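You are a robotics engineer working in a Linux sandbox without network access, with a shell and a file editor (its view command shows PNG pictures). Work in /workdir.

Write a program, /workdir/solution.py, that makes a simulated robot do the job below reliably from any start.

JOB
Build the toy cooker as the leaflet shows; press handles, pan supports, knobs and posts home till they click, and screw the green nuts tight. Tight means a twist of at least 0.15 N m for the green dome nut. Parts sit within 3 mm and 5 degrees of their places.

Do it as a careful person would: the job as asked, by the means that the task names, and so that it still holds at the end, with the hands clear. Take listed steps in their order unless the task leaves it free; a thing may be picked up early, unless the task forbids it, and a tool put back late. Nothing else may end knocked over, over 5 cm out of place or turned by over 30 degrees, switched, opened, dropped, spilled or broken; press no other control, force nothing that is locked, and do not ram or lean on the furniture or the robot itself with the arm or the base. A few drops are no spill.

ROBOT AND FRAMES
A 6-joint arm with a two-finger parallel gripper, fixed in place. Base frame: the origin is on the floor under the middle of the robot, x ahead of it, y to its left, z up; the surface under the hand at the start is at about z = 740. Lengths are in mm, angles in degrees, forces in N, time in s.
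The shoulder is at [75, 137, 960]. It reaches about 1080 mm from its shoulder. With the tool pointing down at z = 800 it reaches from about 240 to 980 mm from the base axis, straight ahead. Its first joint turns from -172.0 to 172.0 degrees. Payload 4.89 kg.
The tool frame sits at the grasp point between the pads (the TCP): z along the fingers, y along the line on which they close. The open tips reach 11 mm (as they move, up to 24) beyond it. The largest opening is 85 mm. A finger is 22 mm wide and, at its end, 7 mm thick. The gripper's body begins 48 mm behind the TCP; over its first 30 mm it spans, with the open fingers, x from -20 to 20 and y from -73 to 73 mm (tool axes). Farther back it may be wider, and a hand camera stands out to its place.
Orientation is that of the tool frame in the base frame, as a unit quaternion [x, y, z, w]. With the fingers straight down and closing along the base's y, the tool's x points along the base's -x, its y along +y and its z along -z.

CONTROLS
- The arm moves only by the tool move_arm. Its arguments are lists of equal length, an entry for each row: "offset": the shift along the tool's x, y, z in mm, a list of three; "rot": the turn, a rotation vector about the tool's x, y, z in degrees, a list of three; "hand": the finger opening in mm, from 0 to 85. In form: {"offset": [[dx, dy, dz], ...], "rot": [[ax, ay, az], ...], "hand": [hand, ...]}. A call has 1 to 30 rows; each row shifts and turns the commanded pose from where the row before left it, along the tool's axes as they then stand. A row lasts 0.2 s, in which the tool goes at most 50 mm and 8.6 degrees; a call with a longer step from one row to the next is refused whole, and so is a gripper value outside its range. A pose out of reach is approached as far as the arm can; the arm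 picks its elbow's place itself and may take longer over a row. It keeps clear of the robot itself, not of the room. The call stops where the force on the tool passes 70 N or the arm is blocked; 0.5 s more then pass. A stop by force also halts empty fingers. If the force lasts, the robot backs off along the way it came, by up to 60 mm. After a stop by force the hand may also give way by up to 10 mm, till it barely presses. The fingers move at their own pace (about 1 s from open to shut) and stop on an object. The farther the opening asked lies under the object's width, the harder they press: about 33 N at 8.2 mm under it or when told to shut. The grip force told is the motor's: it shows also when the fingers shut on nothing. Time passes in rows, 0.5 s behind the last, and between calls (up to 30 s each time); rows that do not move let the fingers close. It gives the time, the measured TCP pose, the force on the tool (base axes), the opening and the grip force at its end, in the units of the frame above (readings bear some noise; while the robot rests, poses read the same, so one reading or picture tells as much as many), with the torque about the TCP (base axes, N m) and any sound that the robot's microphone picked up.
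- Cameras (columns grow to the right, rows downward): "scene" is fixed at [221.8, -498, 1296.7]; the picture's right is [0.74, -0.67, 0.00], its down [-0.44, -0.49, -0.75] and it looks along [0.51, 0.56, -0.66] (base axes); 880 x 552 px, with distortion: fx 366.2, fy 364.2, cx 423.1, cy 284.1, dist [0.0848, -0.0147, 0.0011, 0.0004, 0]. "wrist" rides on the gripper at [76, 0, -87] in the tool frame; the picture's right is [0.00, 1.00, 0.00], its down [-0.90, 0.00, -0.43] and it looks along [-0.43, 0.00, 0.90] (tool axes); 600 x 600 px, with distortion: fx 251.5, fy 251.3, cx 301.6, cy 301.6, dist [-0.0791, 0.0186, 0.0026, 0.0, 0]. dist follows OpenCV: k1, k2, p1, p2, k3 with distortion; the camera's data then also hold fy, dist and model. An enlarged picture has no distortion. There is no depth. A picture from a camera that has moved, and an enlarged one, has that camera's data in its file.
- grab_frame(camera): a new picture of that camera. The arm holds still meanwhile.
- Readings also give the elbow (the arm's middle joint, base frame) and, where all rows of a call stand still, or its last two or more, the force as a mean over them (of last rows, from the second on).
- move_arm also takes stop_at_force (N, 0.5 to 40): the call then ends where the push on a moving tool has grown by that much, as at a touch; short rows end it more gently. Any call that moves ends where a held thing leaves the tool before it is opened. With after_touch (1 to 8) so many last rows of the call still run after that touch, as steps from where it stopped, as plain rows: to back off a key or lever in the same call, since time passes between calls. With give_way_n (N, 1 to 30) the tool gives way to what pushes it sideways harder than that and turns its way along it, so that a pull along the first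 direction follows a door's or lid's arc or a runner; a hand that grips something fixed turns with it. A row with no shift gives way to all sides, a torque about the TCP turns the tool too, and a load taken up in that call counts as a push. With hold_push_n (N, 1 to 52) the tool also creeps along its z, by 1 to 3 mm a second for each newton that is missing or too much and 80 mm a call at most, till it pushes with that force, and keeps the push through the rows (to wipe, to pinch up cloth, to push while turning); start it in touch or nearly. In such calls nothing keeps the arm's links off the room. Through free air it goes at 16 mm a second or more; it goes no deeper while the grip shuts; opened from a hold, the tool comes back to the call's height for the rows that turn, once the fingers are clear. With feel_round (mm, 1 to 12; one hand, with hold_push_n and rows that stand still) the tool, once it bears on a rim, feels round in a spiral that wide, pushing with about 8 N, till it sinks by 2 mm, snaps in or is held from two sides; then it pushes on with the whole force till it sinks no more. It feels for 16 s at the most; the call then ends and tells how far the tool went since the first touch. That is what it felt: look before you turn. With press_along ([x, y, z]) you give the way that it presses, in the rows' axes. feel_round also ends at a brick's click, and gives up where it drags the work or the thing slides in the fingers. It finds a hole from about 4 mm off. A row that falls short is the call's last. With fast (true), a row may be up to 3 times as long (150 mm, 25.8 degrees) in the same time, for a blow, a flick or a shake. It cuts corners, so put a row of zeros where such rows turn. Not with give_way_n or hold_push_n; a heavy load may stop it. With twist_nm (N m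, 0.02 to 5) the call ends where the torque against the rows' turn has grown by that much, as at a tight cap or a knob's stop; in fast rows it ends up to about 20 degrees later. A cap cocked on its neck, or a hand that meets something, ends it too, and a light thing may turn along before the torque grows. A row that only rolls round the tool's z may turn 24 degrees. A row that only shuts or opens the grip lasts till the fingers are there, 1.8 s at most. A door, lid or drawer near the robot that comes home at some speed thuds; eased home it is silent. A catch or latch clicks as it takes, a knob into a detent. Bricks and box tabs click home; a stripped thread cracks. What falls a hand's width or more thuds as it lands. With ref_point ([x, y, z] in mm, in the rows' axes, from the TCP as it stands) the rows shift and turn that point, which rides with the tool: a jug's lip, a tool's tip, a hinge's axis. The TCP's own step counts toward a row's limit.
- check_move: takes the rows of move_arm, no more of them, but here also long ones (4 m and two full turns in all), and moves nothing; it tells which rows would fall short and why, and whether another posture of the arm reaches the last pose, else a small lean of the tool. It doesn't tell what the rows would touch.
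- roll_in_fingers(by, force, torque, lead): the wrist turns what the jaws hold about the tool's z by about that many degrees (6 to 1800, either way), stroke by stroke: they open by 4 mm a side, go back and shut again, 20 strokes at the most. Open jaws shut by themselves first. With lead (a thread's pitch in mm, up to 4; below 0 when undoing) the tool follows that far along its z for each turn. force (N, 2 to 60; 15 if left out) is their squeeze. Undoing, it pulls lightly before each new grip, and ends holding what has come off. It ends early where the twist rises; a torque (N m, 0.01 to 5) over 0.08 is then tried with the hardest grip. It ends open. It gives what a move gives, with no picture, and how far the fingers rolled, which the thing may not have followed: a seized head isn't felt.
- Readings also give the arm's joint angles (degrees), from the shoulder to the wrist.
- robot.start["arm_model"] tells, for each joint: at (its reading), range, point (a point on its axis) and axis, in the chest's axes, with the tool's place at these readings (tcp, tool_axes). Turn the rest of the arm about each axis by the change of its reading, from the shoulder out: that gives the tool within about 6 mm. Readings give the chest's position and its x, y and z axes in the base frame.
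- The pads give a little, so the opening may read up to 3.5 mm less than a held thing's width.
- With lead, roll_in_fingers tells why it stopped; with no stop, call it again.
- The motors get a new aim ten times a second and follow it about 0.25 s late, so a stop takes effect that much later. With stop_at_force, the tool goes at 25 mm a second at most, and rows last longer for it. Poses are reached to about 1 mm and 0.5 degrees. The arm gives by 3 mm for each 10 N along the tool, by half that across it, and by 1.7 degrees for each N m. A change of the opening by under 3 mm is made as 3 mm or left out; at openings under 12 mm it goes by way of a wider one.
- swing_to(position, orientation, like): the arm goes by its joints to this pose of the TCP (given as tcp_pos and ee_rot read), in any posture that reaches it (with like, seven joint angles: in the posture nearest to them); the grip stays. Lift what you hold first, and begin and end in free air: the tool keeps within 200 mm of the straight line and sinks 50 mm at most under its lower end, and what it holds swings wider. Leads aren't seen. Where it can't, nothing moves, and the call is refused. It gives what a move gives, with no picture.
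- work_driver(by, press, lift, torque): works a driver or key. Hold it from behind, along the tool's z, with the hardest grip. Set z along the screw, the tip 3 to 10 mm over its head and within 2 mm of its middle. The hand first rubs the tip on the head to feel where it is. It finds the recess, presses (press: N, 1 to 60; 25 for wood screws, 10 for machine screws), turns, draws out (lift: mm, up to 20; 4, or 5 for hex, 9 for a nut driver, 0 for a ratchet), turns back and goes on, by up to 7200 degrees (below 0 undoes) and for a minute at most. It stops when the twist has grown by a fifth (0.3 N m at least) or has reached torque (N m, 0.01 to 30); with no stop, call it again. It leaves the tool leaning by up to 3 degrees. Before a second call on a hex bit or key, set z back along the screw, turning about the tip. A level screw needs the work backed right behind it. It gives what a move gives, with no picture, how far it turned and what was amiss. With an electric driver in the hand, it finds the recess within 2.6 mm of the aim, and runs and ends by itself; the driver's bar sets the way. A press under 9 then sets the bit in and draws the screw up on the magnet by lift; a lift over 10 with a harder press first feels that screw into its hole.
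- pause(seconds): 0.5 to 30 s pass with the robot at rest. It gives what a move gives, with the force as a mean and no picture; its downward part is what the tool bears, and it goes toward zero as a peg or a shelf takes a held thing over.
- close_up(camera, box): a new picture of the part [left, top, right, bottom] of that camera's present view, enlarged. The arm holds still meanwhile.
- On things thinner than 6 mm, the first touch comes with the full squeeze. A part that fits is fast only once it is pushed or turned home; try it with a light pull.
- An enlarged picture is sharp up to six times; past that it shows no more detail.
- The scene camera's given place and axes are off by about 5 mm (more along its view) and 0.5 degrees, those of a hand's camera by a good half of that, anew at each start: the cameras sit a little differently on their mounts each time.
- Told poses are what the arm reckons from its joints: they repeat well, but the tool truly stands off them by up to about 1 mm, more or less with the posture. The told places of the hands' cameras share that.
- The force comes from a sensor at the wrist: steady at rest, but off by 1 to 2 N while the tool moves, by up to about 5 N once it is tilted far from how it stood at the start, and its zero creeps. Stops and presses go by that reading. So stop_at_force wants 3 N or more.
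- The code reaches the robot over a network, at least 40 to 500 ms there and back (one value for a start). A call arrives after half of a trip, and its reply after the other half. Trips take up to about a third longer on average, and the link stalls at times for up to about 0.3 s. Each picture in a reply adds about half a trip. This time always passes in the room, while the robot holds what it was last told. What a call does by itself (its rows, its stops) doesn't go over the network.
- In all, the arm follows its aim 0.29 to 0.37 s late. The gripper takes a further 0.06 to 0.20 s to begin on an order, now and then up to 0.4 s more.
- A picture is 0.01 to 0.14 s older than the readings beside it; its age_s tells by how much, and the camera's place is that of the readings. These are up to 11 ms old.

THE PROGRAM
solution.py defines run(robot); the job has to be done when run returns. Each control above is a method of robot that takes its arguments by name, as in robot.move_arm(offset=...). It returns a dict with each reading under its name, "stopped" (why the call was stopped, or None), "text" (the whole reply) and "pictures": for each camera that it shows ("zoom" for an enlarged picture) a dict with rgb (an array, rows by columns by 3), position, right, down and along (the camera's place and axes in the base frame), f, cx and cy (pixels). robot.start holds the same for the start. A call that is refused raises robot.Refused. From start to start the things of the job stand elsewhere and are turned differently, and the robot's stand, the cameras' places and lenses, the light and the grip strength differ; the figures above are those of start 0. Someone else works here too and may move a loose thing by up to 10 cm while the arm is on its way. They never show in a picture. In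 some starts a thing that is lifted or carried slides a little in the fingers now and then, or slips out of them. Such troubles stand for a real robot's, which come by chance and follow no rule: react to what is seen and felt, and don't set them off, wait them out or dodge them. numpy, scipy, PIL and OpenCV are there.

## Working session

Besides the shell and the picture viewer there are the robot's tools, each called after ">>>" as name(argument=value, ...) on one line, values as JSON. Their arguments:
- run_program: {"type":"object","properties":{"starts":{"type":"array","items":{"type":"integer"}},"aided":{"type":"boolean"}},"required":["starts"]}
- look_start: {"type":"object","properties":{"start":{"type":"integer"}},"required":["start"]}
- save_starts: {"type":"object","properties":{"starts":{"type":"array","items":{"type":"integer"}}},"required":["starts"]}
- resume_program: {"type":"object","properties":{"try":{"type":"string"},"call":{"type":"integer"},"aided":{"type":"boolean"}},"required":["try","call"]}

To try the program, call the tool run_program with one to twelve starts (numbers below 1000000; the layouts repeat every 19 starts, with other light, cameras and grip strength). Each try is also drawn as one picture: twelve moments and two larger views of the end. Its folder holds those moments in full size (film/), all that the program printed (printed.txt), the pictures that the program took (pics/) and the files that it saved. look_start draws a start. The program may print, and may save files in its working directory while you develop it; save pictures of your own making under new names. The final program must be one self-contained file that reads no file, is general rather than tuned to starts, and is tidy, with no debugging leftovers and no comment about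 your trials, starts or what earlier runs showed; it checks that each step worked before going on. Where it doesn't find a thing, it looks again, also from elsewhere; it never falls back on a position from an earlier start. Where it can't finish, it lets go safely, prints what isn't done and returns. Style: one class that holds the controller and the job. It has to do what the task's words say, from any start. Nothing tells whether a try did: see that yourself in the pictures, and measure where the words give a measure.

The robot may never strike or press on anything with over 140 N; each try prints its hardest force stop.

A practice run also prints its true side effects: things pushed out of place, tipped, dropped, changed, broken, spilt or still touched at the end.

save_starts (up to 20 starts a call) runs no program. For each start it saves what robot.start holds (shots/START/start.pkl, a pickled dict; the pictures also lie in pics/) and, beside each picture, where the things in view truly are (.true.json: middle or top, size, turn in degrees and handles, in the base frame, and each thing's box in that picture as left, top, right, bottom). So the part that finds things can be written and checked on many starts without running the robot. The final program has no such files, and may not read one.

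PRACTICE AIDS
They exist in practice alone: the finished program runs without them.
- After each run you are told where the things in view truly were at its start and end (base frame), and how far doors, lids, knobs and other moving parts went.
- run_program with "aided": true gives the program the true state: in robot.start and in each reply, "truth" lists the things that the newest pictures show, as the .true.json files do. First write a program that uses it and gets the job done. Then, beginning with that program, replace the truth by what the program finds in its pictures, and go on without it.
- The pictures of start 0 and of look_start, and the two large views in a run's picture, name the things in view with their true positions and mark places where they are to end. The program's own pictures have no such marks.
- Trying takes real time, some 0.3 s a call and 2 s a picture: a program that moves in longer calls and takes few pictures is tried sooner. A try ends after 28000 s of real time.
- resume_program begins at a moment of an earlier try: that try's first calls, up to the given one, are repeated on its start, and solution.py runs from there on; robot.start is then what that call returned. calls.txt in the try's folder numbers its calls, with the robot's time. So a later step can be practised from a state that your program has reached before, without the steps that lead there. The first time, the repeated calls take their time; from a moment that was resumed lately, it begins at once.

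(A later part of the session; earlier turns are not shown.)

```bash
cd /workdir && cat src/30_arm.py src/40_vision.py
```

```text
class Setback(Exception):
    """A step did not work as meant; it may work when tried again."""


class CookerBuilder:
    """The controller and the job."""

    def __init__(self, robot):
        self.robot = robot
        self.now = robot.start
        self.aim = self.tool()
        self.opening = 85.0
        self.held = None
        self.clicks = 0
        self.things = []
        self.table = None
        self.table_z = 740.0
        self.table_colour = None
        self.lens = robot.start["pictures"]["wrist"]
        self.mounts = [inverse(self.aim) @ self.told_camera(self.lens)]
        self.mount = self.mounts[0]
        self.mount_error = np.eye(4)
        self.clouds = {}
        self.read_arm_model(robot.start["arm_model"])

    # ------------------------------------------------------------------------------- kinematics

    def read_arm_model(self, model):
        point, axis = np.array(model["point"]), np.array(model["axis"])
        side = axis[1]
        flat = point - np.outer(point @ side, side)
        self.shoulder = np.array(self.now["chest position"]) + point[0]
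        self.side_offset = (point[5] - point[0]) @ side
        self.upper_arm, self.forearm = (np.linalg.norm(flat[b] - flat[a]) for a, b in ((1, 3), (3, 4)))
        self.wrist_length = abs((point[6] - point[4]) @ axis[5])
        self.hand_length = (np.array(model["tcp"]) - point[5]) @ axis[6]
        self.joint_range = np.array(model["range"])[[0, 1, 3, 4, 5, 6]] + [4, -4]
        self.joint_range[2, 0] = 12
        self.joint_range[4] = 25, 155

    def joints_for(self, T, slack=0.0):
        """The six joint angles for a tool pose, or None if it is out of reach."""
        x, z = T[:3, 0], T[:3, 2]
        w = T[:3, 3] - self.hand_length * z - self.shoulder
        if np.hypot(w[0], w[1]) < self.side_offset + 60:
            return None
        base = np.arctan2(w[1], w[0]) - np.arcsin(self.side_offset / np.hypot(w[0], w[1]))
        out = np.array([np.cos(base), np.sin(base), 0])
        side = np.array([-out[1], out[0], 0])
        lean = np.arctan2(z @ out, -z[2])
        back = -np.cos(lean) * out - np.sin(lean) * UP
        c = w + self.wrist_length * back
        r, h, a, b = c @ out, c[2], self.upper_arm, self.forearm
        bend = (r * r + h * h - a * a - b * b) / (2 * a * b)
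        if abs(bend) > 1:
            return None
        elbow = np.arccos(bend)
        lift = np.arctan2(r, h) - np.arctan2(b * np.sin(elbow), a + b * bend)
        q = np.degrees([base, lift, elbow, lift + elbow + lean, np.arccos(np.clip(z @ side, -1, 1)),
                        np.arctan2(-T[:3, 1] @ back, x @ back)])
        low, high = self.joint_range.T
        return q if np.all((q >= low - slack) & (q <= high + slack)) else None

    def frames_at(self, q):
        """The poses of the elbow, the first wrist joint and the tool."""
        elbow = pose(*self.shoulder, yaw=q[0], pitch=q[1]) @ pose(z=self.upper_arm, pitch=q[2])
        wrist = elbow @ pose(z=self.forearm, pitch=-q[3])
        tool = (wrist @ pose(self.wrist_length, self.side_offset, roll=90 - q[4]) @ DOWN
                @ pose(z=self.hand_length, yaw=q[5]))
        return elbow, wrist, tool

    # -------------------------------------------------------------------------------- clearance

    FACES = np.r_[lathe([(1, 0)], sides=12), [UP, -UP], lathe([(0.9, 0.436)], sides=4)]

    @staticmethod
    def cloud(shape, spacing=9.0):
        """Points spread over the solids of a shape."""
        points = []
        for solid in shape:
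            c = solid.corners
            c = c[np.random.default_rng(0).permutation(len(c))[:24]]
            a, b = np.triu_indices(len(c), 1)
            t = np.linspace(0, 1, int(np.ptp(c, axis=0).max() / spacing) + 2)[:, None, None]
            p = (c[a] * t + c[b] * (1 - t)).reshape(-1, 3)
            points += [c, p[np.unique(np.floor(p / spacing), axis=0, return_index=True)[1]]]
        return np.concatenate(points)

    def hand_cloud(self, opening):
        key = round(opening)
        if key not in self.clouds:
            hand = hand_shape(key)
            self.clouds[key] = np.r_[self.cloud(hand[:2], 5), self.cloud(hand[2:], 14)]
        return self.clouds[key]

    def part_cloud(self, name):
        if name not in self.clouds:
            self.clouds[name] = self.cloud(KINDS[name].shape)
        return self.clouds[name]

    def gap(self, points, thing):
        """Each point's distance from a thing, up to 70."""
        gaps = np.full(len(points), 70.0)
        if ("faces", thing.name) not in self.clouds:
            shape = BULK.get(thing.name) or [s for s in KINDS[thing.name].shape if not s.mark]
            self.clouds["faces", thing.name] = np.array([(s.corners @ self.FACES.T).max(0) for s in shape])
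        faces = self.clouds["faces", thing.name]
        heights = carry(inverse(thing.pose), points) @ self.FACES.T
        near = (heights - faces.max(0)).max(1) < 70
        gaps[near] = np.minimum((heights[near, None] - faces).max(2).min(1), 70)
        return gaps

    def distance(self, points, ignore=()):
        """Each point's distance from the nearest thing or wall, up to 70."""
        nearest = np.full(len(points), 70.0)
        if self.table is not None:
            local = carry(inverse(self.table.pose), points)
            nearest = np.minimum(nearest, self.table.half[0] - local[:, 0])
            nearest = np.minimum(nearest, self.table.half[1] + 70 - abs(local[:, 1]))
        low, high = points.min(0), points.max(0)
        for thing in self.things:
            away = np.linalg.norm(thing.pose[:3, 3] - np.clip(thing.pose[:3, 3], low, high))
            if away < KINDS[thing.name].radius + 70 and not any(thing is other for other in ignore):
                nearest = np.minimum(nearest, self.gap(points, thing))
        return nearest

    def clearance(self, T, opening, ignore=(), load=False):
        """The room round the arm and hand (and its load) at a pose; -inf if out of reach."""
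        q = self.joints_for(T)
        if q is None:
            return -np.inf
        hand = carry(T, self.hand_cloud(opening))
        housings = hand[(hand - T[:3, 3]) @ T[:3, 2] < -30]
        if load and self.held:
            hand = np.r_[hand, carry(T @ self.held.pose, self.part_cloud(self.held.name))]
        elbow, wrist, _ = self.frames_at(q)
        links = np.r_[carry(T, np.linspace([0, 0, -200], [0, 0, -self.hand_length - 25], 3)),
                      carry(wrist, np.linspace([0, -25, 0], [0, self.side_offset, 0], 5)),
                      carry(wrist, np.linspace([-25, self.side_offset, 0], [70, self.side_offset, 0], 4)),
                      carry(elbow, np.linspace([0, 7, 90], [0, 7, self.forearm], 9))]
        arm = min(self.distance(links).min(), links[:, 2].min() - self.table_z)
        return min(self.distance(hand, ignore).min(), housings[:, 2].min() - self.table_z,
                   arm - 44 if arm < 70 else 70)

    # ----------------------------------------------------------------------------------- motion

    def tool(self):
        """The tool's pose as last read."""
        T = pose(*self.now["tcp_pos"])
        T[:3, :3] = Rotation.from_quat(self.now["ee_rot"]).as_matrix()
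        return T

    def call(self, control, **arguments):
        self.now = getattr(self.robot, control)(**arguments)
        self.clicks += "snap" in self.now["text"]
        return self.now

    def send(self, path, still=2, **options):
        """Goes through the poses of a path, a row each; tells why it was stopped, if it was."""
        path = list(path) or [self.aim]
        path += path[-1:] * still
        for first in range(0, len(path), 30):
            batch = path[first:first + 30]
            rows = np.array([untwist(inverse(a) @ b) for a, b in zip([self.aim] + batch, batch)])
            rows = np.round(rows, 5) + 0.0
            self.call("move_arm", offset=rows[:, :3].tolist(), rot=rows[:, 3:].tolist(),
                      hand=[float(self.opening)] * len(rows), **options)
            self.aim = batch[-1]
            if self.now["stopped"] or "hold_push_n" in options or "give_way_n" in options:
                self.aim = self.tool()
            if self.now["stopped"]:
                return self.now["stopped"]
        return None

    @staticmethod
    def line(A, B, step=40.0):
        v = untwist(inverse(A) @ B)
        n = int(max(np.linalg.norm(v[:3]) / step, np.linalg.norm(v[3:]) / 7.5)) + 1
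        return [A @ twist(v * (i + 1) / n) for i in range(n)]

    def move(self, T, step=40.0, **options):
        return self.send(self.line(self.aim, T, step), **options)

    def arc(self, A, B, step):
        """The path on which the joints turn evenly."""
        qa, qb = self.joints_for(A, slack=12), self.joints_for(B, slack=12)
        if qa is None or qb is None:
            raise Setback("a pose is out of reach")
        for n in itertools.count(len(self.line(A, B, step))):
            path = [self.frames_at(qa + (qb - qa) * (i + 1) / n)[2] for i in range(n)]
            gaps = np.array([apart(a, b) for a, b in zip([A] + path, path)])
            if gaps[:, 0].max() <= step + 4 and gaps[:, 1].max() <= 8:
                return path

    def raised(self, T, z, pull=0.0):
        """T at the height z, drawn toward the shoulder by pull or as the reach demands."""
        inward = (self.shoulder - T[:3, 3]) * [1, 1, 0]
        for more in range(0, 240, 15):
            S = shifted(T, (z - T[2, 3]) * UP + (pull + more) * inward / np.linalg.norm(inward))
            if self.joints_for(S) is not None:
                break
        return S

    def route(self, A, B, step):
        """A path from A to B that passes low over the table and rises over what is in the way."""
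        def room(T):
            return self.clearance(T, self.opening, load=True)

        ends = min(room(A), room(B))
        wanted = 24.0 if apart(A, B)[0] > 60 else np.clip(ends - 2, 4, 24)
        points = self.hand_cloud(self.opening)
        if self.held:
            points = np.r_[points, carry(self.held.pose, self.part_cloud(self.held.name))]
        across, best, best_room = [A] + self.arc(A, B, step), None, -np.inf
        for pull in (0, 50, 120):
            heights = []
            for T in across:
                floor = max(min(A[2, 3], B[2, 3]), self.table_z + 42 - (points @ T[2, :3]).min())
                rooms = {}
                for z in floor + np.arange(0, 320, 12):
                    rooms[z] = room(self.raised(T, z, pull))
                    if rooms[z] >= wanted:
                        break
                heights.append(max(rooms, key=rooms.get))
            heights[0], heights[-1] = max(heights[0], A[2, 3]), max(heights[-1], B[2, 3])
            rows = np.arange(len(across))
            slope = 0.9 * step * np.maximum(abs(rows - rows[:, None]) - 1, 0)
            stops = [self.raised(T, z, pull) for T, z in zip(across, (heights - slope).max(1))]
            path = [T for a, b in zip([A] + stops, stops + [B]) if max(apart(a, b)) > 0.01
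                    for T in self.line(a, b, 48)]
            least = min(map(room, path), default=ends)
            if least > best_room:
                best, best_room = path, least
            if least >= min(ends - 3, wanted - 8):
                break
        if best_room < min(ends - 3, 4):
            raise Setback("no free way for the arm")
        return best

    def travel(self, T):
        """Goes to a pose in free air."""
        if apart(self.aim, self.tool())[0] > 2:
            self.aim = self.tool()
        if self.send(self.route(self.aim, T, 30.0 if self.held else 40.0), still=3):
            raise Setback("the arm was stopped on its way")

    def trim(self, T, within=0.5):
        """Corrects the aim till the tool reads as standing at T."""
        for _ in range(4):
            error = untwist(inverse(self.tool()) @ T)
            sideways = (T[:3, 3] - self.tool()[:3, 3]) * [1, 1, 0.4]
            if np.linalg.norm(sideways) < within and np.linalg.norm(error[3:]) < 0.9 * within:
                break
            self.move(self.aim @ twist(error * (1.0 if np.linalg.norm(error[:3]) > 1.5 else 0.6)))

    def set_fingers(self, opening):
        self.opening = float(np.clip(opening, 0, 85))
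        self.send([], still=3)
        for _ in range(4):
            before = self.now["grip_width"]
            if abs(before - self.opening) < 1.5:
                break
            self.send([], still=1)
            if abs(self.now["grip_width"] - before) < 0.3:
                break

    # --------------------------------------------------------------------------------- pictures

    @staticmethod
    def told_camera(picture):
        T = pose(*picture["position"])
        axes = np.array([picture["right"], picture["down"], picture["along"]]).T
        T[:3, :3] = Rotation.from_matrix(axes).as_matrix()
        return T

    def view_of(self, picture):
        """A hand camera picture without distortion, with its colours against the table's."""
        rgb = np.asarray(picture["rgb"], np.float32)
        K = np.array([[picture["f"], 0, picture["cx"]],
                      [0, picture.get("fy", picture["f"]), picture["cy"]], [0, 0, 1]])
        if np.any(picture.get("dist", 0)):
            rgb = cv2.undistort(rgb, K, np.asarray(picture["dist"], float))
        rgb = cv2.GaussianBlur(rgb, (0, 0), 0.7)
        log = np.log(rgb + 12)
        tint = np.dstack([log[..., 0] - log[..., 1], log[..., 2] - log[..., 1], log.mean(2)])
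        view = SimpleNamespace(rgb=rgb, tint=tint, K=K, told=self.told_camera(picture),
                               opening=self.now["grip_width"])
        self.mounts.append(inverse(self.tool()) @ view.told)
        first = self.mounts[0]
        self.mount = first @ twist(np.mean([untwist(inverse(first) @ M) for M in self.mounts], 0))
        if self.table_colour is not None:
            view.tint = tint - self.table_colour
        return view

    def wide_view(self):
        return self.view_of(self.robot.grab_frame(camera="wrist")["pictures"]["wrist"])

    def close_view(self, points, margin):
        """An enlarged picture that holds these points and so many mm round them."""
        lens = self.lens
        local = carry(inverse(self.tool() @ self.mount @ self.mount_error), points)
        local[:, 2] = np.maximum(local[:, 2], 20)
        ray = np.clip(local[:, :2] / local[:, 2:], -1.4, 1.4)
        r2 = (ray ** 2).sum(1, keepdims=True)
        uv = ray * (1 + lens["dist"][0] * r2 + lens["dist"][1] * r2 ** 2) * lens["f"]
        uv += lens["cx"], lens["cy"]
        pad, size = margin * lens["f"] / local[:, 2:], lens["rgb"].shape[0]
        low, high = np.clip((uv - pad).min(0), 0, size), np.clip((uv + pad).max(0), 0, size)
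        side = int(np.clip((high - low).max(), size / 6, size))
        if side > 0.85 * size:
            return self.wide_view()
        left, top = np.clip((low + high - side) / 2, 0, size - side).astype(int).tolist()
        reply = self.robot.close_up(camera="wrist", box=[left, top, left + side, top + side])
        return self.view_of(reply["pictures"]["zoom"])

    def camera(self, view):
        return view.told @ self.mount_error

    def tool_in(self, view):
        return view.told @ inverse(self.mount)

    def project(self, view, points):
        local = carry(inverse(self.camera(view)), points)
        return (local @ view.K.T)[..., :2] / np.maximum(local[..., 2:], 5)

    def cover(self, view, bodies):
        """The pixels that the hand and these (pose, shape) pairs may fill."""
        mask = np.zeros(view.rgb.shape[:2], np.uint8)
        for T, shape in [(self.tool_in(view), hand_shape(view.opening)[:6])] + list(bodies):
            for solid in shape:
                corners = carry(T, solid.corners)
                ahead = carry(inverse(self.camera(view)), corners)[:, 2] > 5
                if ahead.sum() > 2:
                    hull = cv2.convexHull(np.round(self.project(view, corners[ahead])).astype(np.int32))
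                    cv2.fillConvexPoly(mask, hull, 1)
        grow = 2 * int(view.K[0, 0] / 250 + 1) + 1
        return cv2.dilate(mask, np.ones((grow, grow), np.uint8)) > 0

    @staticmethod
    def bodies(things):
        return [(t.pose, BULK.get(t.name) or KINDS[t.name].shape) for t in things]

    # -------------------------------------------------------------- finding things, to a few mm

    def plan_view(self, views, paint, z, corner, size, step, hidden=()):
        """A map of the level z from above: the share of the pictures that show a paint there."""
        x, y = np.meshgrid(*[corner[i] + step * np.arange(int(size[i] / step)) for i in (0, 1)])
        grid = np.dstack([x, y, np.full(x.shape, z)])
        total, weights = np.zeros(x.shape), np.full(x.shape, 1e-6)
        for view in views:
            uv = self.project(view, grid).astype(np.float32)
            layers = np.dstack([PAINTS[paint][0](*np.moveaxis(view.tint, 2, 0)),
                                ~self.cover(view, hidden)]).astype(np.float32)
            seen = cv2.remap(layers, uv, None, cv2.INTER_LINEAR)
            ray = grid - self.camera(view)[:3, 3]
            weight = seen[..., 1] * (ray[..., 2] ** 2 / (ray ** 2).sum(2)) ** 5
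            total += weight * seen[..., 0]
            weights += weight
        return (total / weights).astype(np.float32)

    @staticmethod
    def template(name, T, step):
        """What a thing looks like on the map: plus where it is, minus round it."""
        shape = KINDS[name].shape
        if name == "leaflet":
            shape = solids("white", box(0, 40, -210, 210, 0, 0))
        band = 20 if name in ("body", "leaflet", "block") else 9
        flat = [carry(T, s.corners)[:, :2] / step for s in shape]
        half = (np.abs(np.concatenate(flat)).max(0) + band / step + 1).astype(int)
        layers = np.zeros((3, 2 * half[1] + 1, 2 * half[0] + 1), np.uint8)
        for solid, corners in zip(shape, flat):
            layer = 0 if solid.paint == KINDS[name].paint else 1 if solid.paint == "hole" else 2
            hull = cv2.convexHull(np.round((corners + half) * 8).astype(np.int32))
            cv2.fillConvexPoly(layers[layer], hull, 1, shift=3)
        own, holes, other = layers > 0
        outside = ndimage.distance_transform_edt(~(own | other)) * step
        minus = holes | ((outside > band / 3) & (outside <= band))
        plus = own & ~holes
        if name == "leaflet":
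            ahead = np.moveaxis(np.indices(own.shape)[::-1], 0, 2) - half
            minus &= ahead @ T[:2, 0] * step < 20
        return (plus / plus.sum() - minus / minus.sum()).astype(np.float32)

    def spot(self, views, name, corner, size, step, hidden=(), most=4):
        """The likeliest places of a kind of thing in a region, as things with a score."""
        what = KINDS[name]
        heights = carry(what.rests[0], np.concatenate([s.corners for s in what.shape]))[:, 2]
        z = {"body": 60, "leaflet": 0, "sink": 26}.get(name, 0.65 * heights.max())
        chart = self.plan_view(views, what.paint, self.table_z + z, corner, size, step, hidden)
        if self.table is not None:
            rows, columns = np.indices(chart.shape)
            spots = np.dstack([corner[0] + columns * step, corner[1] + rows * step, 0 * rows])
            chart *= np.all(abs(carry(inverse(self.table.pose), spots)[..., :2])
                            < self.table.half + (40 if name in ("body", "leaflet") else -12), axis=2)
        span = np.ptp(np.concatenate([s.corners for s in what.shape]), axis=0).max()
        yaws = np.arange(0, what.turn, 3 if span > 200 else 7.5) if what.turn else [0]
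        if name == "leaflet":
            yaws = yaw_of(self.table.pose) + np.arange(-30, 31, 2)
        options = list(itertools.product(what.rests, yaws))
        best, choice = np.full(chart.shape, -1, np.float32), np.zeros(chart.shape, int)
        for i, (rest, yaw) in enumerate(options):
            score = cv2.filter2D(chart, -1, self.template(name, pose(yaw=yaw) @ rest, step),
                                 borderType=cv2.BORDER_CONSTANT)
            choice[score > best] = i
            best = np.maximum(best, score)
        best = cv2.GaussianBlur(best, (0, 0), 1.0)
        found = []
        while len(found) < most and best.max() > 0.15:
            row, column = np.unravel_index(best.argmax(), best.shape)
            rest, yaw = options[choice[row, column]]
            place = pose(corner[0] + column * step, corner[1] + row * step, self.table_z, yaw)
            found.append(SimpleNamespace(name=name, pose=place @ rest, rest=rest, built=False,
                                         score=float(best[row, column])))
            cv2.circle(best, (int(column), int(row)), int(max(0.4 * span, 18) / step), -1, -1)
        return found

    # ------------------------------------------------- fitting outlines, to a fraction of a mm

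    def outline(self, view, shape, T, cover):
        """Points on the visible outline of a shape: where they are on it, their pixels, the
        outward normals there and the change of colour to expect."""
        pixels = [self.project(view, carry(T, s.corners)).astype(np.float32) for s in shape]
        hulls = [cv2.convexHull(p, returnPoints=False)[:, 0] for p in pixels]
        sides = []
        for p, hull in zip(pixels, hulls):
            edge = p[np.roll(hull, -1)] - p[hull]
            length = np.linalg.norm(edge, axis=1) + 1e-6
            sides.append((p[hull], length, edge[:, ::-1] * [1, -1] / length[:, None]))
        found = []
        for k, (solid, hull, (_, length, normals)) in enumerate(zip(shape, hulls, sides)):
            run = np.r_[0, np.cumsum(length)]
            at = np.linspace(0, run[-1], int(np.clip(run[-1] / 4, 8, 500)), endpoint=False) + 0.3
            i = np.clip(np.searchsorted(run, at) - 1, 0, len(hull) - 1)
            t = ((at - run[i]) / length[i])[:, None]
            a, b = solid.corners[hull[i]], solid.corners[np.roll(hull, -1)[i]]
            depth = [carry(inverse(self.camera(view)) @ T, c)[:, 2:] for c in (a, b)]
            t = t * depth[0] / (t * depth[0] + (1 - t) * depth[1])
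            points = a + (b - a) * t
            uv = self.project(view, carry(T, points))
            keep = np.all((uv > 5) & (uv < np.array(cover.shape[::-1]) - 6), axis=1)
            keep[keep] = ~cover[uv[keep, 1].astype(int), uv[keep, 0].astype(int)]
            for m, (start, _, out) in enumerate(sides):
                if m != k and not solid.mark and not shape[m].mark:
                    keep &= (uv @ out.T - (start * out).sum(1)).max(1) > 1
            change = np.tile(PAINTS[solid.paint][1], (len(uv), 1))
            found.append(np.c_[points, uv, normals[i], change][keep])
        return np.split(np.concatenate(found), [3, 5, 7], axis=1)

    @staticmethod
    def edges(view, uv, normals, change, reach):
        """How far along each normal the nearest fitting edge lies, and whether there is one."""
        s = np.arange(-reach - 3, reach + 3.01, 0.5)
        xy = (uv[:, None] + normals[:, None] * s[None, :, None]).astype(np.float32)
        rgb, tint = (cv2.remap(image, xy, None, cv2.INTER_LINEAR, borderMode=cv2.BORDER_REPLICATE)
                     for image in (view.rgb, view.tint))
        slope = np.linalg.norm(ndimage.gaussian_filter1d(rgb, 1.5, axis=1, order=1), axis=2)
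        drop = -ndimage.gaussian_filter1d((tint * change[:, None]).sum(2), 3, axis=1, order=1) * 9
        strength = slope * np.clip(drop, 0, 0.6)
        peaks = (strength >= np.roll(strength, 1, 1)) & (strength >= np.roll(strength, -1, 1))
        k = np.argmax(strength * peaks * np.exp(-(s / reach) ** 2) * (abs(s) <= reach), axis=1)
        k, row = np.clip(k, 1, len(s) - 2), np.arange(len(uv))
        a, b, c = strength[row, k - 1], strength[row, k], strength[row, k + 1]
        offset = s[k] + 0.25 * (a - c) / np.minimum(a - 2 * b + c, -1e-6)
        return offset, (abs(s[k]) <= reach) & (drop[row, k] > 0.15) & (slope[row, k] > 0.7)

    def fit(self, views, shape, T, spread, reaches=(3, 1.5, 0.8), axes=None, hidden=()):
        """Moves a shape till its outline lies on the pictures' edges. spread tells how far it
        may be off along and about the axes (0: not at all), reaches how far to look for edges.
        Gives the pose and the share of the outline that was found."""
        frame = shifted(np.eye(4), T[:3, 3])
        if axes is not None:
            frame = axes
        spread = np.asarray(spread, float)
        free = np.flatnonzero(spread)
        local, v, share = inverse(frame) @ T, np.zeros(6), 0.0
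        covers = [self.cover(view, hidden) for view in views]
        for reach in np.repeat(reaches, 2):
            T = frame @ twist(v) @ local
            rows, total = [], 0
            for view, cover in zip(views, covers):
                points, uv, normals, change = self.outline(view, shape, T, cover)
                if len(points) == 0:
                    continue
                total += len(points)
                scale = view.K[0, 0] / np.median(carry(inverse(self.camera(view)) @ T, points)[:, 2])
                pixels = max(reach * scale, 2.0)
                offset, good = self.edges(view, uv, normals, change, pixels)
                slopes = [((self.project(view, carry(frame @ twist(v + 0.01 * np.eye(6)[i]) @ local,
                                                     points)) - uv) * normals).sum(1) / 0.01
                          for i in free]
                rows.append(np.c_[offset, np.full(len(uv), pixels), np.full(len(uv), scale),
                                  np.reshape(slopes, (len(free), len(uv))).T][good])
            if sum(map(len, rows)) < 12:
                return T, 0.0
            data = np.concatenate(rows)
            offset, pixels, scale, J = data[:, 0], data[:, 1], data[:, 2], data[:, 3:]
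            change = np.zeros(len(free))
            for _ in range(6):
                weight = 0.05 / (1 + ((offset - J @ change) / np.maximum(pixels / 4, 0.7)) ** 2) ** 2
                change = np.linalg.solve((J.T * weight) @ J + np.diag(spread[free] ** -2.0),
                                         (J.T * weight) @ offset - v[free] / spread[free] ** 2)
            v[free] += change
            share = np.sum(abs(offset - J @ change) < np.maximum(0.55 * scale, 1.0)) / total
        return frame @ twist(v) @ local, share
```

```bash
cd /workdir && cat src/50_survey.py src/60_plan.py
```

```text
    # ----------------------------------------------------------------------------------- survey

    def find(self, name):
        return next((t for t in self.things if t.name == name), None)

    def learn_table(self, views):
        """Takes the table's colour, the commonest ahead of the robot, and its outline."""
        x, y = np.meshgrid(np.arange(520, 940, 8.0), np.arange(-560, 480, 8.0))
        grid = np.c_[x.ravel(), y.ravel(), np.full(x.size, self.table_z)]
        tints = []
        for view in views:
            uv = self.project(view, grid).astype(int)
            uv = uv[np.all((uv >= 0) & (uv < view.rgb.shape[0]), axis=1)]
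            tints.append(view.tint[uv[:, 1], uv[:, 0]][~self.cover(view, ())[uv[:, 1], uv[:, 0]]])
        tints = np.concatenate(tints)
        colour = np.median(tints, axis=0)
        for radius in (0.2, 0.15, 0.1, 0.1, 0.07, 0.07):
            colour = np.median(tints[np.linalg.norm((tints - colour)[:, :2], axis=1) < radius], axis=0)
        self.table_colour = colour.astype(np.float32)
        for view in views:
            view.tint = view.tint - self.table_colour
        corner, step = np.array([150.0, -1000.0]), 6.0
        chart = self.plan_view(views, "table", self.table_z, corner, (1300, 2000), step)
        labels, _ = ndimage.label(ndimage.binary_opening(chart > 0.5, iterations=2))
        sizes = np.bincount(labels.ravel())
        sizes[0] = 0
        rows, columns = np.nonzero(sizes[labels] > 0.15 * sizes.max())
        spots = corner + step * np.c_[columns, rows]
        middle, size, angle = cv2.minAreaRect(spots.astype(np.float32))
        turns = round(angle / 90)
        self.table = SimpleNamespace(pose=pose(*middle, self.table_z, angle - 90 * turns),
                                     half=np.roll(size, turns) / 2)

    def table_region(self):
        corners = carry(self.table.pose, slab(*(2 * self.table.half + 60), 0, 0))[:, :2]
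        return corners.min(0), np.ptp(corners, axis=0)

    def settle(self, thing, views, reaches):
        """Fits a thing that lies or stands on the table to the pictures."""
        what = KINDS[thing.name]
        others = [t for t in self.things if t is not thing]
        spread = [reaches[0], reaches[0], 0, 0, 0, 8 if what.turn else 0]
        thing.pose, thing.share = self.fit(views, what.shape, thing.pose, spread, reaches,
                                           hidden=self.bodies(others))

    def settle_rack(self, block, views):
        """Tells which way round the rack stands by the posts and the panel in it."""
        shape = KINDS["block"].shape + [
            SimpleNamespace(corners=carry(place, s.corners), paint=s.paint, mark=False)
            for name, place in RACKED for s in KINDS[name].shape]
        fits = [self.fit(views, shape, block.pose @ pose(yaw=yaw), [8, 8, 0, 0, 0, 5], (8, 4, 2),
                         hidden=self.bodies(self.things)) for yaw in (0, 180)]
        self.debug([f[1] for f in fits])
        block.pose, block.share = max(fits, key=lambda f: f[1])

    def chart_things(self, views, names):
        """Adds the things of these kinds that the pictures show and that are not yet known."""
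        corner, size = self.table_region()
        for name in names:
            what = KINDS[name]
            missing = what.count - sum(t.name == name for t in self.things)
            step = 4.0 if name in ("body", "leaflet", "block", "rail") else 2.0
            found = self.spot(views, name, corner, size, step, self.bodies(self.things), missing + 2)
            found = [t for t in found if t.score > 0.6 * found[0].score]
            for thing in found:
                if name == "block":
                    self.settle_rack(thing, views)
                else:
                    self.settle(thing, views, (8, 4, 2))
            found.sort(key=lambda t: -t.score - t.share)
            self.debug(name, [(t.pose[:3, 3].round().tolist(), round(yaw_of(t.pose)), round(t.score, 2), round(float(t.share), 2)) for t in found])
            self.things += found[:missing]
            if name == "block" and found:
                self.things += [SimpleNamespace(name=part, pose=found[0].pose @ place, rest=np.eye(4),
                                                built=False, score=1.0) for part, place in RACKED]

    def tour(self, shift=0.0):
        """Pictures of the whole table, from two rows of places high over it."""
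        views = []
        for x, y, lean in ((540, -400, 0), (540, -30, 0), (540, 340, 0),
                           (770, 330, 15), (770, -30, 10), (770, -400, 15)):
            self.travel(pose(x + shift, y + shift, self.table_z + 330, pitch=-lean) @ DOWN)
            views.append(self.wide_view())
        return views

    def circle_body(self):
        """Pictures of the body from all round."""
        body = self.find("body")
        heading = self.joints_for(shifted(DOWN, body.pose[:3, 3] + 150 * UP))[0]
        views = []
        for yaw, lean in zip(range(-150, 151, 60), (0, 22, -15, 22, -15, 0)):
            for share in (1, 0.5, 0):
                T = (pose(*body.pose[:3, 3], yaw=heading + yaw, pitch=180 + share * lean)
                     @ pose(x=-70, z=-150))
                if self.clearance(T, self.opening) > 30:
                    self.travel(T)
                    views.append(self.wide_view())
                    break
        return views

    def calibrate(self, views):
        """Finds how the hand camera sits on its mount: so that all pictures agree on the body."""
        body = self.find("body")
        marks = np.concatenate([slab(300 * k, 190 * k, 0, 0)[::2] for k in (0.3, 0.8)])
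        guesses = []
        for view in views:
            T = (self.spot([view], "body", body.pose[:2, 3] - 240, (480, 480), 3.0, most=1) or [body])[0].pose
            ray = T[:3, 3] - self.camera(view)[:3, 3]
            guesses.append([shifted(T, share * ray) for share in (0, -0.05, 0.05)])
        for reaches in ((8, 4, 2), (3, 1.5, 1.0)):
            fits = [max((self.fit([view], KINDS["body"].shape, T, [6, 6, 8, 1.5, 1.5, 2], reaches,
                                  hidden=self.bodies(self.racked())) for T in starts),
                        key=lambda fit: fit[1]) for view, starts in zip(views, guesses)]
            seen = [(view, self.project(view, carry(T, marks)))
                    for view, (T, share) in zip(views, fits) if share > 0.7]
            self.debug("calibration shares", [round(float(f[1]), 2) for f in fits])
            if len(seen) < 3:
                raise Setback("the body is not where it was seen")

            def misfit(v):
                self.mount_error = twist(v[:6])
                points = carry(pose(*v[6:]), marks)
                return np.concatenate([(self.project(view, points) - uv).ravel() / 0.3
                                       for view, uv in seen] + [v[:6] / [3, 3, 8, 0.5, 0.5, 0.5]])

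            start = np.r_[untwist(self.mount_error), body.pose[:3, 3], yaw_of(body.pose)]
            answer = least_squares(misfit, start, loss="soft_l1", f_scale=2.0).x
            rest = misfit(answer)
            body.pose = pose(*answer[6:])
            guesses = [[body.pose]] * len(views)
            self.debug("mount", answer.round(2), "rms px", round(0.3 * float(np.std(rest[:-6])), 2))
        self.table_z = body.pose[2, 3] - body.rest[2, 3]

    def racked(self):
        return [t for t in self.things if t.name in ("post", "panel") and not t.built]

    def survey(self):
        """Finds the table and the large things, calibrates the camera, then finds the parts."""
        views = self.tour()
        self.learn_table(views)
        self.chart_things(views, FIXTURES)
        close = self.circle_body()
        self.calibrate(close)
        self.things = [self.find("body")]
        self.chart_things(views, FIXTURES[1:] + LOOSE)
        return views + close

    # --------------------------------------------------------------------------------- planning

    @staticmethod
    def footing(thing):
        """The frame on the table in which a thing's grips are given."""
        return thing.pose @ inverse(thing.rest)

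    def lookout(self, thing, T):
        """The pose back from a grip at which the finger tips are clear over the thing."""
        top = carry(thing.pose, self.part_cloud(thing.name))[:, 2].max()
        return T @ pose(z=-max(55, (top + 40 - T[2, 3]) / -T[2, 2]))

    def way_out(self, thing, T):
        """The two poses by which the open hand leaves a thing: back, then up."""
        back = T @ pose(z=-40)
        return back, self.raised(back, self.lookout(thing, T)[2, 3])

    def room_to_take(self, thing, hold, ignore=()):
        T = self.footing(thing) @ hold.approach
        room = np.inf
        for S in (T, self.lookout(thing, T), shifted(T, 30 * UP)):
            if room > 0:
                room = min(room, self.clearance(S, hold.ajar, [thing, *ignore]))
        if room > 0 and hold.skew:
            own = self.gap(carry(T, self.hand_cloud(hold.ajar)), thing).min()
            room = room if own > 3 else min(room, own)
        return room

    def best_seat(self, name, seat, load, ajar):
        """Of the turns that give the same seat, the one with most room for the hand, which
        bears the part at the pose load; and that room."""
        what, body = KINDS[name], self.find("body")
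        under = [body] + [t for t in self.things if t.built and BEARERS.get(name) == t.name]
        best, best_room, best_score = None, -np.inf, -np.inf
        for yaw in range(0, 360, what.turn or 15):
            place = seat @ pose(yaw=yaw)
            T = body.pose @ place @ inverse(load)
            room = np.inf
            for S in (T, shifted(T, (what.entry + 25) * UP), T @ pose(z=-40)):
                if room > 0:
                    room = min(room, self.clearance(S, ajar, under))
            if room > 0:
                hand = carry(T, self.hand_cloud(ajar))
                room = min(room, 8 + 2 * min(self.gap(hand, t).min() for t in under))
                score = min(room, 15) - abs(self.joints_for(T)[5]) / 60
                if room > 0 and score > best_score:
                    best, best_room, best_score = place, room, score
        return best, best_room

    def seat_grips(self, name, rest, seat, need, dearest):
        """The grips with which a part that rests so can be brought to its seat."""
        what, rooms, good = KINDS[name], {}, []
        for hold in what.holds:
            if hold.cost > dearest or hold.skew or (name == "nut" and hold.lean):
                continue
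            key = (hold.width, hold.lean, hold.cost if what.turn < 360 else id(hold))
            if key not in rooms:
                rooms[key] = self.best_seat(name, seat, inverse(hold.pose) @ rest, hold.ajar)[1]
            if rooms[key] >= need:
                good.append(hold)
        return good

    def best_grip(self, thing, holds, need, ignore=()):
        """Of these grips, the plainest and roomiest that the thing's place allows, or None."""
        best, best_score = None, -np.inf
        for hold in sorted(holds, key=lambda h: h.cost):
            if 6 - hold.cost <= best_score:
                break
            room = self.room_to_take(thing, hold, ignore)
            if room >= need:
                roll = self.joints_for(self.footing(thing) @ hold.approach)[5]
                score = min(room, 24) / 4 - hold.cost - abs(roll) / 200
                if score > best_score:
                    best, best_score = hold, score
        return best

    def on_table(self, points, margin):
        return np.all(abs(carry(inverse(self.table.pose), points)[..., :2])
                      < self.table.half - margin, axis=-1)

    def layby(self, thing, hold, holds):
        """A free place to which a thing can be moved in one grip and taken in one of the others."""
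        x, y = np.meshgrid(np.arange(350, 900, 25.0), np.arange(-700, 700, 25.0))
        spots = np.c_[x.ravel(), y.ravel(), np.full(x.size, self.table_z + 5)]
        reach = np.linalg.norm((spots - self.shoulder)[:, :2], axis=1)
        spots = spots[self.on_table(spots, 70) & (reach > 420) & (reach < 830)]
        worth = self.distance(spots, [thing]) - np.linalg.norm(spots - thing.pose[:3, 3], axis=1) / 30
        T = self.footing(thing)
        laid = SimpleNamespace(pose=hold.pose, approach=hold.pose, ajar=hold.ajar, skew=0)
        yaws = yaw_of(T) + hold.skew + np.array(sorted(range(-180, 180, 20), key=abs))
        for _ in range(16):
            spot = spots[worth.argmax()]
            worth[np.linalg.norm(spots - spot, axis=1) < 70] = -np.inf
            for yaw in yaws:
                moved = SimpleNamespace(name=thing.name, rest=thing.rest,
                                        pose=pose(*spot[:2], self.table_z, yaw) @ thing.rest)
                cloud = carry(moved.pose, self.part_cloud(thing.name))
                if (self.on_table(cloud, 30).all() and self.distance(cloud, [thing]).min() > 20
                        and self.room_to_take(moved, laid, [thing]) > 10
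                        and self.best_grip(moved, holds, 12, [thing])):
                    return moved.pose
        return None

    def plan(self, thing, seat):
        """A grip for a part, and where to lay it down first if no grip serves both its place
        and its seat."""
        for need, dearest in ((5.0, 5), (1.5, 25)):
            holds = self.seat_grips(thing.name, thing.rest, seat, need / 2, dearest)
            hold = self.best_grip(thing, holds, need)
            if hold:
                return hold, None
            if holds and thing.name not in ("post", "panel"):
                hold = self.best_grip(thing, KINDS[thing.name].holds, need)
                layby = self.layby(thing, hold, holds) if hold else None
                if layby is not None:
                    return hold, layby
        raise Setback(f"no way to take the {thing.name} to its seat")
```

```bash
cd /workdir && cat src/70_hands.py src/80_job.py src/dev_tail.py src/dev_run2.py w/build.sh w/rep.py w/rec.py w/h.py
```

```text
    # ---------------------------------------------------------------------------------- looking

    def blockers(self, *but):
        """What may hide other things: all that is known, with the load, but for these."""
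        load = [(self.tool() @ self.held.pose, KINDS[self.held.name].shape)] if self.held else []
        return self.bodies(t for t in self.things if not any(t is b for b in but)) + load

    def nearer(self, view, point, bodies):
        """Those of the bodies that reach higher than a point, and so may hide it."""
        return [(T, shape) for T, shape in bodies
                if max(carry(T, s.corners)[:, 2].max() for s in shape) > point[2] + 2]

    def look_at(self, thing):
        """Takes a thing's place anew from close by; tells whether it is there."""
        what = KINDS[thing.name]
        view = self.close_view(carry(thing.pose, self.part_cloud(thing.name)), 14)
        T, share = self.fit([view], what.shape, thing.pose, [4, 4, 0, 0, 0, 5 if what.turn else 0],
                            (5, 2.5, 1.2, 0.8), hidden=self.nearer(view, thing.pose[:3, 3], self.blockers(thing)))
        self.debug("look", thing.name, untwist(inverse(self.footing(thing)) @ T @ inverse(thing.rest)), "share %.2f" % share)
        self.record("look", view, thing.name, thing.pose, T)
        if share > 0.4:
            thing.pose = T
        return share > 0.4

    def look_at_load(self):
        """Takes anew how the load lies in the fingers."""
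        held = self.held
        view = self.close_view(carry(self.tool() @ held.pose, self.part_cloud(held.name)), 8)
        tool = self.tool_in(view)
        pads = tool @ pose(z=finger_tip(held.hold.width) - 6)
        spread = [2, 1, 1.5, 3, 3, 3] if held.name == "spout" else [2, 1, 1.5, 0.7, 2, 1.5]
        T, share = self.fit([view], KINDS[held.name].shape, tool @ held.pose, spread,
                            (4, 2, 1, 0.7), axes=pads)
        self.debug("load", held.name, untwist(inverse(pads) @ T @ inverse(tool @ held.pose) @ pads), "share %.2f" % share)
        self.record("load", view, held.name, tool @ held.pose, T)
        if share > 0.3:
            held.pose = inverse(tool) @ T

    def look_at_body(self):
        """Takes the body's place anew, as the hand's camera sees it from here."""
        body, view = self.find("body"), self.wide_view()
        T, share = self.fit([view], KINDS["body"].shape, body.pose, [2, 2, 1, 0, 0, 0.7], (3, 1.5, 0.8),
                            hidden=self.nearer(view, body.pose[:3, 3], self.blockers(body)))
        self.debug("body", untwist(inverse(body.pose) @ T), "share %.2f" % share)
        self.record("body", view, "body", body.pose, T)
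        if share < 0.4:
            raise Setback("the body is not where it was")
        for thing in self.things:
            if thing.built:
                thing.pose = T @ inverse(body.pose) @ thing.pose
        body.pose = T

    # --------------------------------------------------------------------------------- handling

    def holding(self):
        return self.now["grip_width"] > max(self.held.hold.width - 6.5, 1.0)

    def take(self, thing, hold):
        """Picks a thing up and lifts it clear."""
        self.opening = hold.ajar
        self.travel(self.lookout(thing, self.footing(thing) @ hold.approach))
        if not self.look_at(thing):
            raise Setback(f"the {thing.name} is not where it was")
        T = self.footing(thing) @ hold.approach
        back = self.lookout(thing, T)
        self.move(back, still=1)
        if self.move(T, stop_at_force=8):
            self.debug("stopped short", untwist(inverse(self.tool()) @ T))
            self.move(back)
            raise Setback(f"the fingers met something on the way to the {thing.name}")
        self.trim(T, within=1.2)
        off = (inverse(self.tool()) @ T)[:3, 3] * [1, 0, 1]
        self.set_fingers(hold.width - 10)
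        self.held = SimpleNamespace(name=thing.name, hold=hold, rest=thing.rest,
                                    pose=pose(*off) @ inverse(hold.pose) @ thing.rest)
        self.debug("grip", thing.name, "lean", hold.lean, "off", off, "width", self.now["grip_width"], "force", self.now["gripper_force"], self.now["wrist_force"])
        if not self.holding() or self.now["grip_width"] > hold.width + 4:
            self.held = None
            self.set_fingers(hold.ajar)
            self.move(back)
            raise Setback(f"the grip on the {thing.name} failed")
        self.things = [t for t in self.things if t is not thing]
        self.move(shifted(self.aim, 30 * UP), stop_at_force=25)
        self.debug("lifted", self.now["grip_width"], self.now["stopped"], self.now["wrist_force"])
        if not self.holding():
            raise Setback(f"the {thing.name} slipped out")

    def let_go(self, T, built):
        """Opens the fingers and draws back from the load, which stays at the pose T."""
        held, self.held = self.held, None
        thing = SimpleNamespace(name=held.name, pose=T, rest=held.rest, built=built)
        self.things.append(thing)
        self.set_fingers(held.hold.ajar)
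        self.aim = self.tool()
        back, up = self.way_out(thing, self.aim)
        self.send(self.line(self.aim, back, 15) + self.line(back, up, 25), still=3)
        return thing

    def lay_down(self, T):
        """Lays the load on the table."""
        self.travel(shifted(T, 25 * UP) @ inverse(self.held.pose))
        self.look_at_load()
        down = T @ inverse(self.held.pose)
        self.move(shifted(down, 12 * UP), still=0)
        self.move(shifted(down, -3 * UP), step=2, stop_at_force=4)
        self.debug("laid", (self.tool() @ self.held.pose)[2, 3] - T[2, 3], self.now["stopped"], self.now["wrist_force"])
        return self.let_go(T, False)

    def over(self, place, height):
        """The tool's pose that holds the load so high over a place on the body."""
        return shifted(self.find("body").pose @ place, height * UP) @ inverse(self.held.pose)

    def height(self, place):
        return (self.tool() @ self.held.pose)[2, 3] - (self.find("body").pose @ place)[2, 3]

    def push(self, force, rows, **options):
        """Presses straight down."""
        down = -self.aim[2, :3]
        return self.send([], still=rows, hold_push_n=force, press_along=down.round(4).tolist(), **options)

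    def status(self, word, place):
        self.debug(word, "off", untwist(inverse(self.find("body").pose @ place) @ self.tool() @ self.held.pose),
                   "F", self.now["wrist_force"], "w", self.now["grip_width"], "clicks", self.clicks, (self.now["stopped"] or "")[:50])

    def put(self, seat):
        """Brings the load to its seat and sets it in."""
        held, what = self.held, KINDS[self.held.name]
        place, _ = self.best_seat(held.name, seat, held.pose, held.hold.ajar)
        if place is None:
            raise Setback(f"no room at the seat of the {held.name}")
        self.travel(self.over(place, what.entry + 24))
        self.look_at_load()
        self.look_at_body()
        self.move(self.over(place, what.entry + 3.5), step=10)
        self.trim(self.over(place, what.entry + 3.5))
        self.status("above", place)
        clicks = self.clicks
        self.move(shifted(self.aim, -(what.entry + 6.5) * UP), step=4, stop_at_force=6)
        self.status("down", place)
        if self.height(place) > what.entry - 3.5 and held.name != "nut":
            self.push(12, 3, feel_round=3)
            self.status("felt", place)
        if held.name == "nut":
            self.place = place
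            self.checkpoint()
            return self.screw(place)
        self.push(14 if what.clicks else 8, 5)
        self.status("pressed", place)
        self.push(2, 4)
        self.status("eased", place)
        thing = self.let_go(self.find("body").pose @ place, True)
        view = self.close_view(carry(thing.pose, self.part_cloud(thing.name)), 8)
        self.record("built", view, thing.name, thing.pose, thing.pose)
        if what.clicks and self.clicks == clicks:
            self.press_home(thing)
        return thing

    def press_home(self, thing):
        """Presses on a part's top with the shut fingers till it clicks."""
        top = carry(thing.pose, self.part_cloud(thing.name))[:, 2].max()
        T = pose(*thing.pose[:2, 3], top + finger_tip(0), yaw=yaw_of(self.aim) + 180) @ DOWN
        self.set_fingers(0)
        self.travel(shifted(T, 14 * UP))
        self.move(shifted(T, -2 * UP), step=3, stop_at_force=6)
        clicks = self.clicks
        for force in (20, 35, 50):
            self.push(force, 5)
            self.debug("top press", force, self.tool()[2, 3] - T[2, 3], self.now["wrist_force"], self.clicks - clicks)
            if self.clicks > clicks:
                break
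        self.push(2, 4)
        self.move(shifted(self.aim, 40 * UP))

    def screw(self, place):
        self.push(4, 4)
        self.status("nut on", place)
        for _ in range(4):
            self.call("roll_in_fingers", by=360, force=15, torque=0.22, lead=2.0)
            self.status("rolled", place)
            self.debug(self.now["text"][-300:].replace("\n", " | "))
            self.aim = self.tool()
            if self.now["stopped"]:
                break
        return self.let_go(self.find("body").pose @ place, True)

    # -------------------------------------------------------------------------------------- job

    def build_step(self, name, seat):
        thing = next(t for t in self.things if t.name == name and not t.built)
        hold, layby = self.plan(thing, seat)
        while layby is not None:
            self.take(thing, hold)
            thing = self.lay_down(layby)
            hold, layby = self.plan(thing, seat)
        self.take(thing, hold)
        self.put(seat)


import pickle, time, base64, zlib
np.set_printoptions(precision=2, suppress=True, linewidth=200)
LOG = open('log.txt', 'w')
def _debug(self, *a):
    print('[%d %.0f]' % (self.ncalls(), self.now.get('time', 0)), *a, file=LOG, flush=True)
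class Counted:
    def __init__(s, robot, n=0):
        s._r = robot; s.n = n; s.start = robot.start; s.Refused = robot.Refused; s.truth = {}
        s.note(robot.start)
    def note(s, r):
        for t in r.get('truth', []) or []: s.truth[(t['name'], tuple(t['centre']))] = t
    def __getattr__(s, name):
        f = getattr(s._r, name)
        def g(**k):
            s.n += 1
            r = f(**k); s.note(r)
            print('--', s.n, name, {a: (b if a not in ('offset', 'rot', 'hand') else (len(b) if a != 'hand' else b[-1]) if a != 'offset' else np.sum(b, 0).round(1).tolist()) for a, b in k.items()}, '\n', r['text'], file=TXT, flush=True)
            return r
        return g
TXT = open('replies.txt', 'w')
CookerBuilder.debug = _debug
CookerBuilder.ncalls = lambda s: s.robot.n
def checkpoint(b):
    pickle.dump({k: v for k, v in b.__dict__.items() if k not in ('robot', 'now', 'clouds', 'lens')}, open('state_%d.pkl' % b.robot.n, 'wb'))
CookerBuilder.checkpoint = checkpoint
REC = []
def _record(self, tag, view, name, before, after):
    REC.append(dict(tag=tag, call=self.robot.n, name=name, before=before, after=after, told=view.told, K=view.K, opening=view.opening,
                    mount=self.mount, mount_error=self.mount_error, colour=self.table_colour, table_z=self.table_z))
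    pickle.dump(REC, open('rec.pkl', 'wb'))
CookerBuilder.record = _record
def refind(b, name):
    lost = b.held is not None
    if lost: b.send([], still=3)
    if lost and b.holding(): return False
    b.held = None
    b.things = [t for t in b.things if t.name != name or t.built or (name == 'post' and lost) or name == 'panel']
    p = b.tool()[:3, 3]
    b.debug('TROUBLE', 'lost' if lost else 'moved', name, 'tool at', p, 'in body frame', carry(inverse(b.find('body').pose), p))
    print('trouble:', 'lost' if lost else 'moved', name, p.round().tolist(), 't', b.now['time'])
    b.aim = b.tool(); b.move(b.raised(b.aim, p[2] + 40)); b.opening = 85.0
    views = []
    for yaw in (-50, 50):
        h = b.joints_for(b.raised(shifted(DOWN, p), 960))[0]
        b.travel(b.raised(pose(p[0], p[1], 0, yaw=h + yaw) @ DOWN @ pose(x=-50), 960)); views.append(b.wide_view())
        b.record('trouble', views[-1], name, np.eye(4), np.eye(4))
    if name in ('post', 'panel'): return not lost
    b.chart_things(views + b.tour(), [name])
    return True
def run(robot):
    b = CookerBuilder(Counted(robot))
    b.survey(); b.checkpoint()
    for i, (name, seat) in enumerate(STEPS):
        b.debug('=====', i, name)
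        for k in range(2):
            try:
                b.build_step(name, seat); b.checkpoint(); break
            except Setback as e:
                print(i, name, 'setback:', e); b.debug('SETBACK', e)
                if not refind(b, name): return
    b.travel(pose(540, -30, 1100) @ DOWN); b.wide_view()
#!/bin/bash
cd /workdir; cat src/[1-8]0_*.py src/dev_tail.py "$@" > solution.py; python3 -m py_compile solution.py && wc -l solution.py
import sys,re
t=open(f'runs/{sys.argv[1]}/replies.txt').read().split('\n-- ')
for a in sys.argv[2:]:
    lo,_,hi=a.partition('-')
    for b in t:
        n=int(b.lstrip('- ').split()[0])
        if int(lo)<=n<=int(hi or lo):
            print(' | '.join(l.strip() for l in b.split('\n') if not re.match(r'\s*(chest|elbow|joint|ee_rot|mean force)',l)))
# python3 w/rec.py RUN tags names [cols size] : overlays of the recorded fits
exec(open('w/h.py').read())
IDX={}
def recview(b,run,r):
    if run not in IDX: IDX[run]=[(f[:-4]+'png',json.load(open(f))) for f in glob.glob(f'runs/{run}/pics/*.json') if 'scene' not in f]
    f=min(IDX[run],key=lambda x:np.abs(np.array(x[1]['position'])-r['told'][:3,3]).sum()+abs(x[1]['f']-r['K'][0,0]))[0]
    b.table_colour=r['colour']; b.mount_error=r['mount_error']; b.table_z=r['table_z']
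    b.mount=r['mount']; b.mounts=[r['mount']]
    v=asview(b,f,r['opening']); b.mount=r['mount']; return v
def overlay(b,v,name,T,size=400,col=(255,0,255),shape=None):
    im=np.clip(v.rgb*(150/np.percentile(v.rgb,90)),0,255).astype(np.uint8); k=size/600; im=cv2.resize(im,(size,size),interpolation=cv2.INTER_AREA if k<1 else cv2.INTER_CUBIC)
    cov=b.cover(v,())
    try: P,uv,n,c=b.outline(v,shape or KINDS[name].shape,T,cov)
    except ValueError: uv=[]
    for p in uv: cv2.circle(im,tuple(np.round(((p+.5)*k-.5)*8).astype(int)),4,col,-1,cv2.LINE_AA,3)
    return im
def sheet(ims,cols,out='w/a.png'):
    while len(ims)%cols: ims.append(ims[0]*0)
    Image.fromarray(np.vstack([np.hstack(ims[i:i+cols]) for i in range(0,len(ims),cols)])).save(out)
if __name__=='__main__':
    b=make(0); ims=[]; size=int(sys.argv[5]) if len(sys.argv)>5 else 400
    for run in sys.argv[1].split(','):
      for r in pickle.load(open(f'runs/{run}/rec.pkl','rb')):
        if (sys.argv[2]=='all' or r['tag'] in sys.argv[2].split(',')) and (sys.argv[3]=='all' or r['name'].split()[-1] in sys.argv[3].split(',') or str(r['call']) in sys.argv[3].split(',')):
            im=overlay(b,recview(b,run,r),r['name'],r['after'],size)
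            cv2.putText(im,f"{run[4:]} {r['call']} {r['tag']}",(4,16),0,.5,(0,255,255),1); ims.append(im)
    sheet(ims[:24],int(sys.argv[4]) if len(sys.argv)>4 else 4)
import sys,glob,json,pickle,time
from PIL import Image
for f in ('10_head','20_shapes'): exec(open(f'src/{f}.py').read())
exec(''.join(open(f).read() for f in sorted(glob.glob('src/[3-8]0_*.py'))))
np.set_printoptions(precision=2, suppress=True, linewidth=170)
def loadpic(f):
    j=json.load(open(f[:-3]+'json')); j['rgb']=np.array(Image.open(f).convert('RGB')); return j
def make(s):
    st=pickle.load(open(f'shots/{s%19}/start.pkl','rb'))
    return CookerBuilder(SimpleNamespace(start=st))
def asview(b,f,w=85.2):
    j=loadpic(f); T=b.told_camera(j)@inverse(b.mount)
    b.now=dict(tcp_pos=T[:3,3],ee_rot=Rotation.from_matrix(T[:3,:3]).as_quat(),grip_width=w)
    return b.view_of(j)
CookerBuilder.debug=lambda s,*a: print(*a)
NM={'toy cooker body':'body','toy sink':'sink','toy spout':'spout','toy hob ring':'ring','tiled back panel':'panel','blue top rail':'rail','red tap handle':'red handle','blue tap handle':'blue handle','toy pan support':'support','toy cooker knob':'knob','grooved post':'post','green dome nut':'nut'}
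def draw(b,v,things=None):
    im=np.clip(v.rgb,0,255).astype(np.uint8).copy()
    for t in (things or b.things):
        for s in KINDS[t.name].shape:
            c=carry(t.pose,s.corners)
            if (carry(inverse(b.camera(v)),c)[:,2]<5).any(): continue
            h=cv2.convexHull(np.round(b.project(v,c)*8).astype(np.int32)); cv2.polylines(im,[h],True,(255,0,255),1,cv2.LINE_AA,3)
    return im
```

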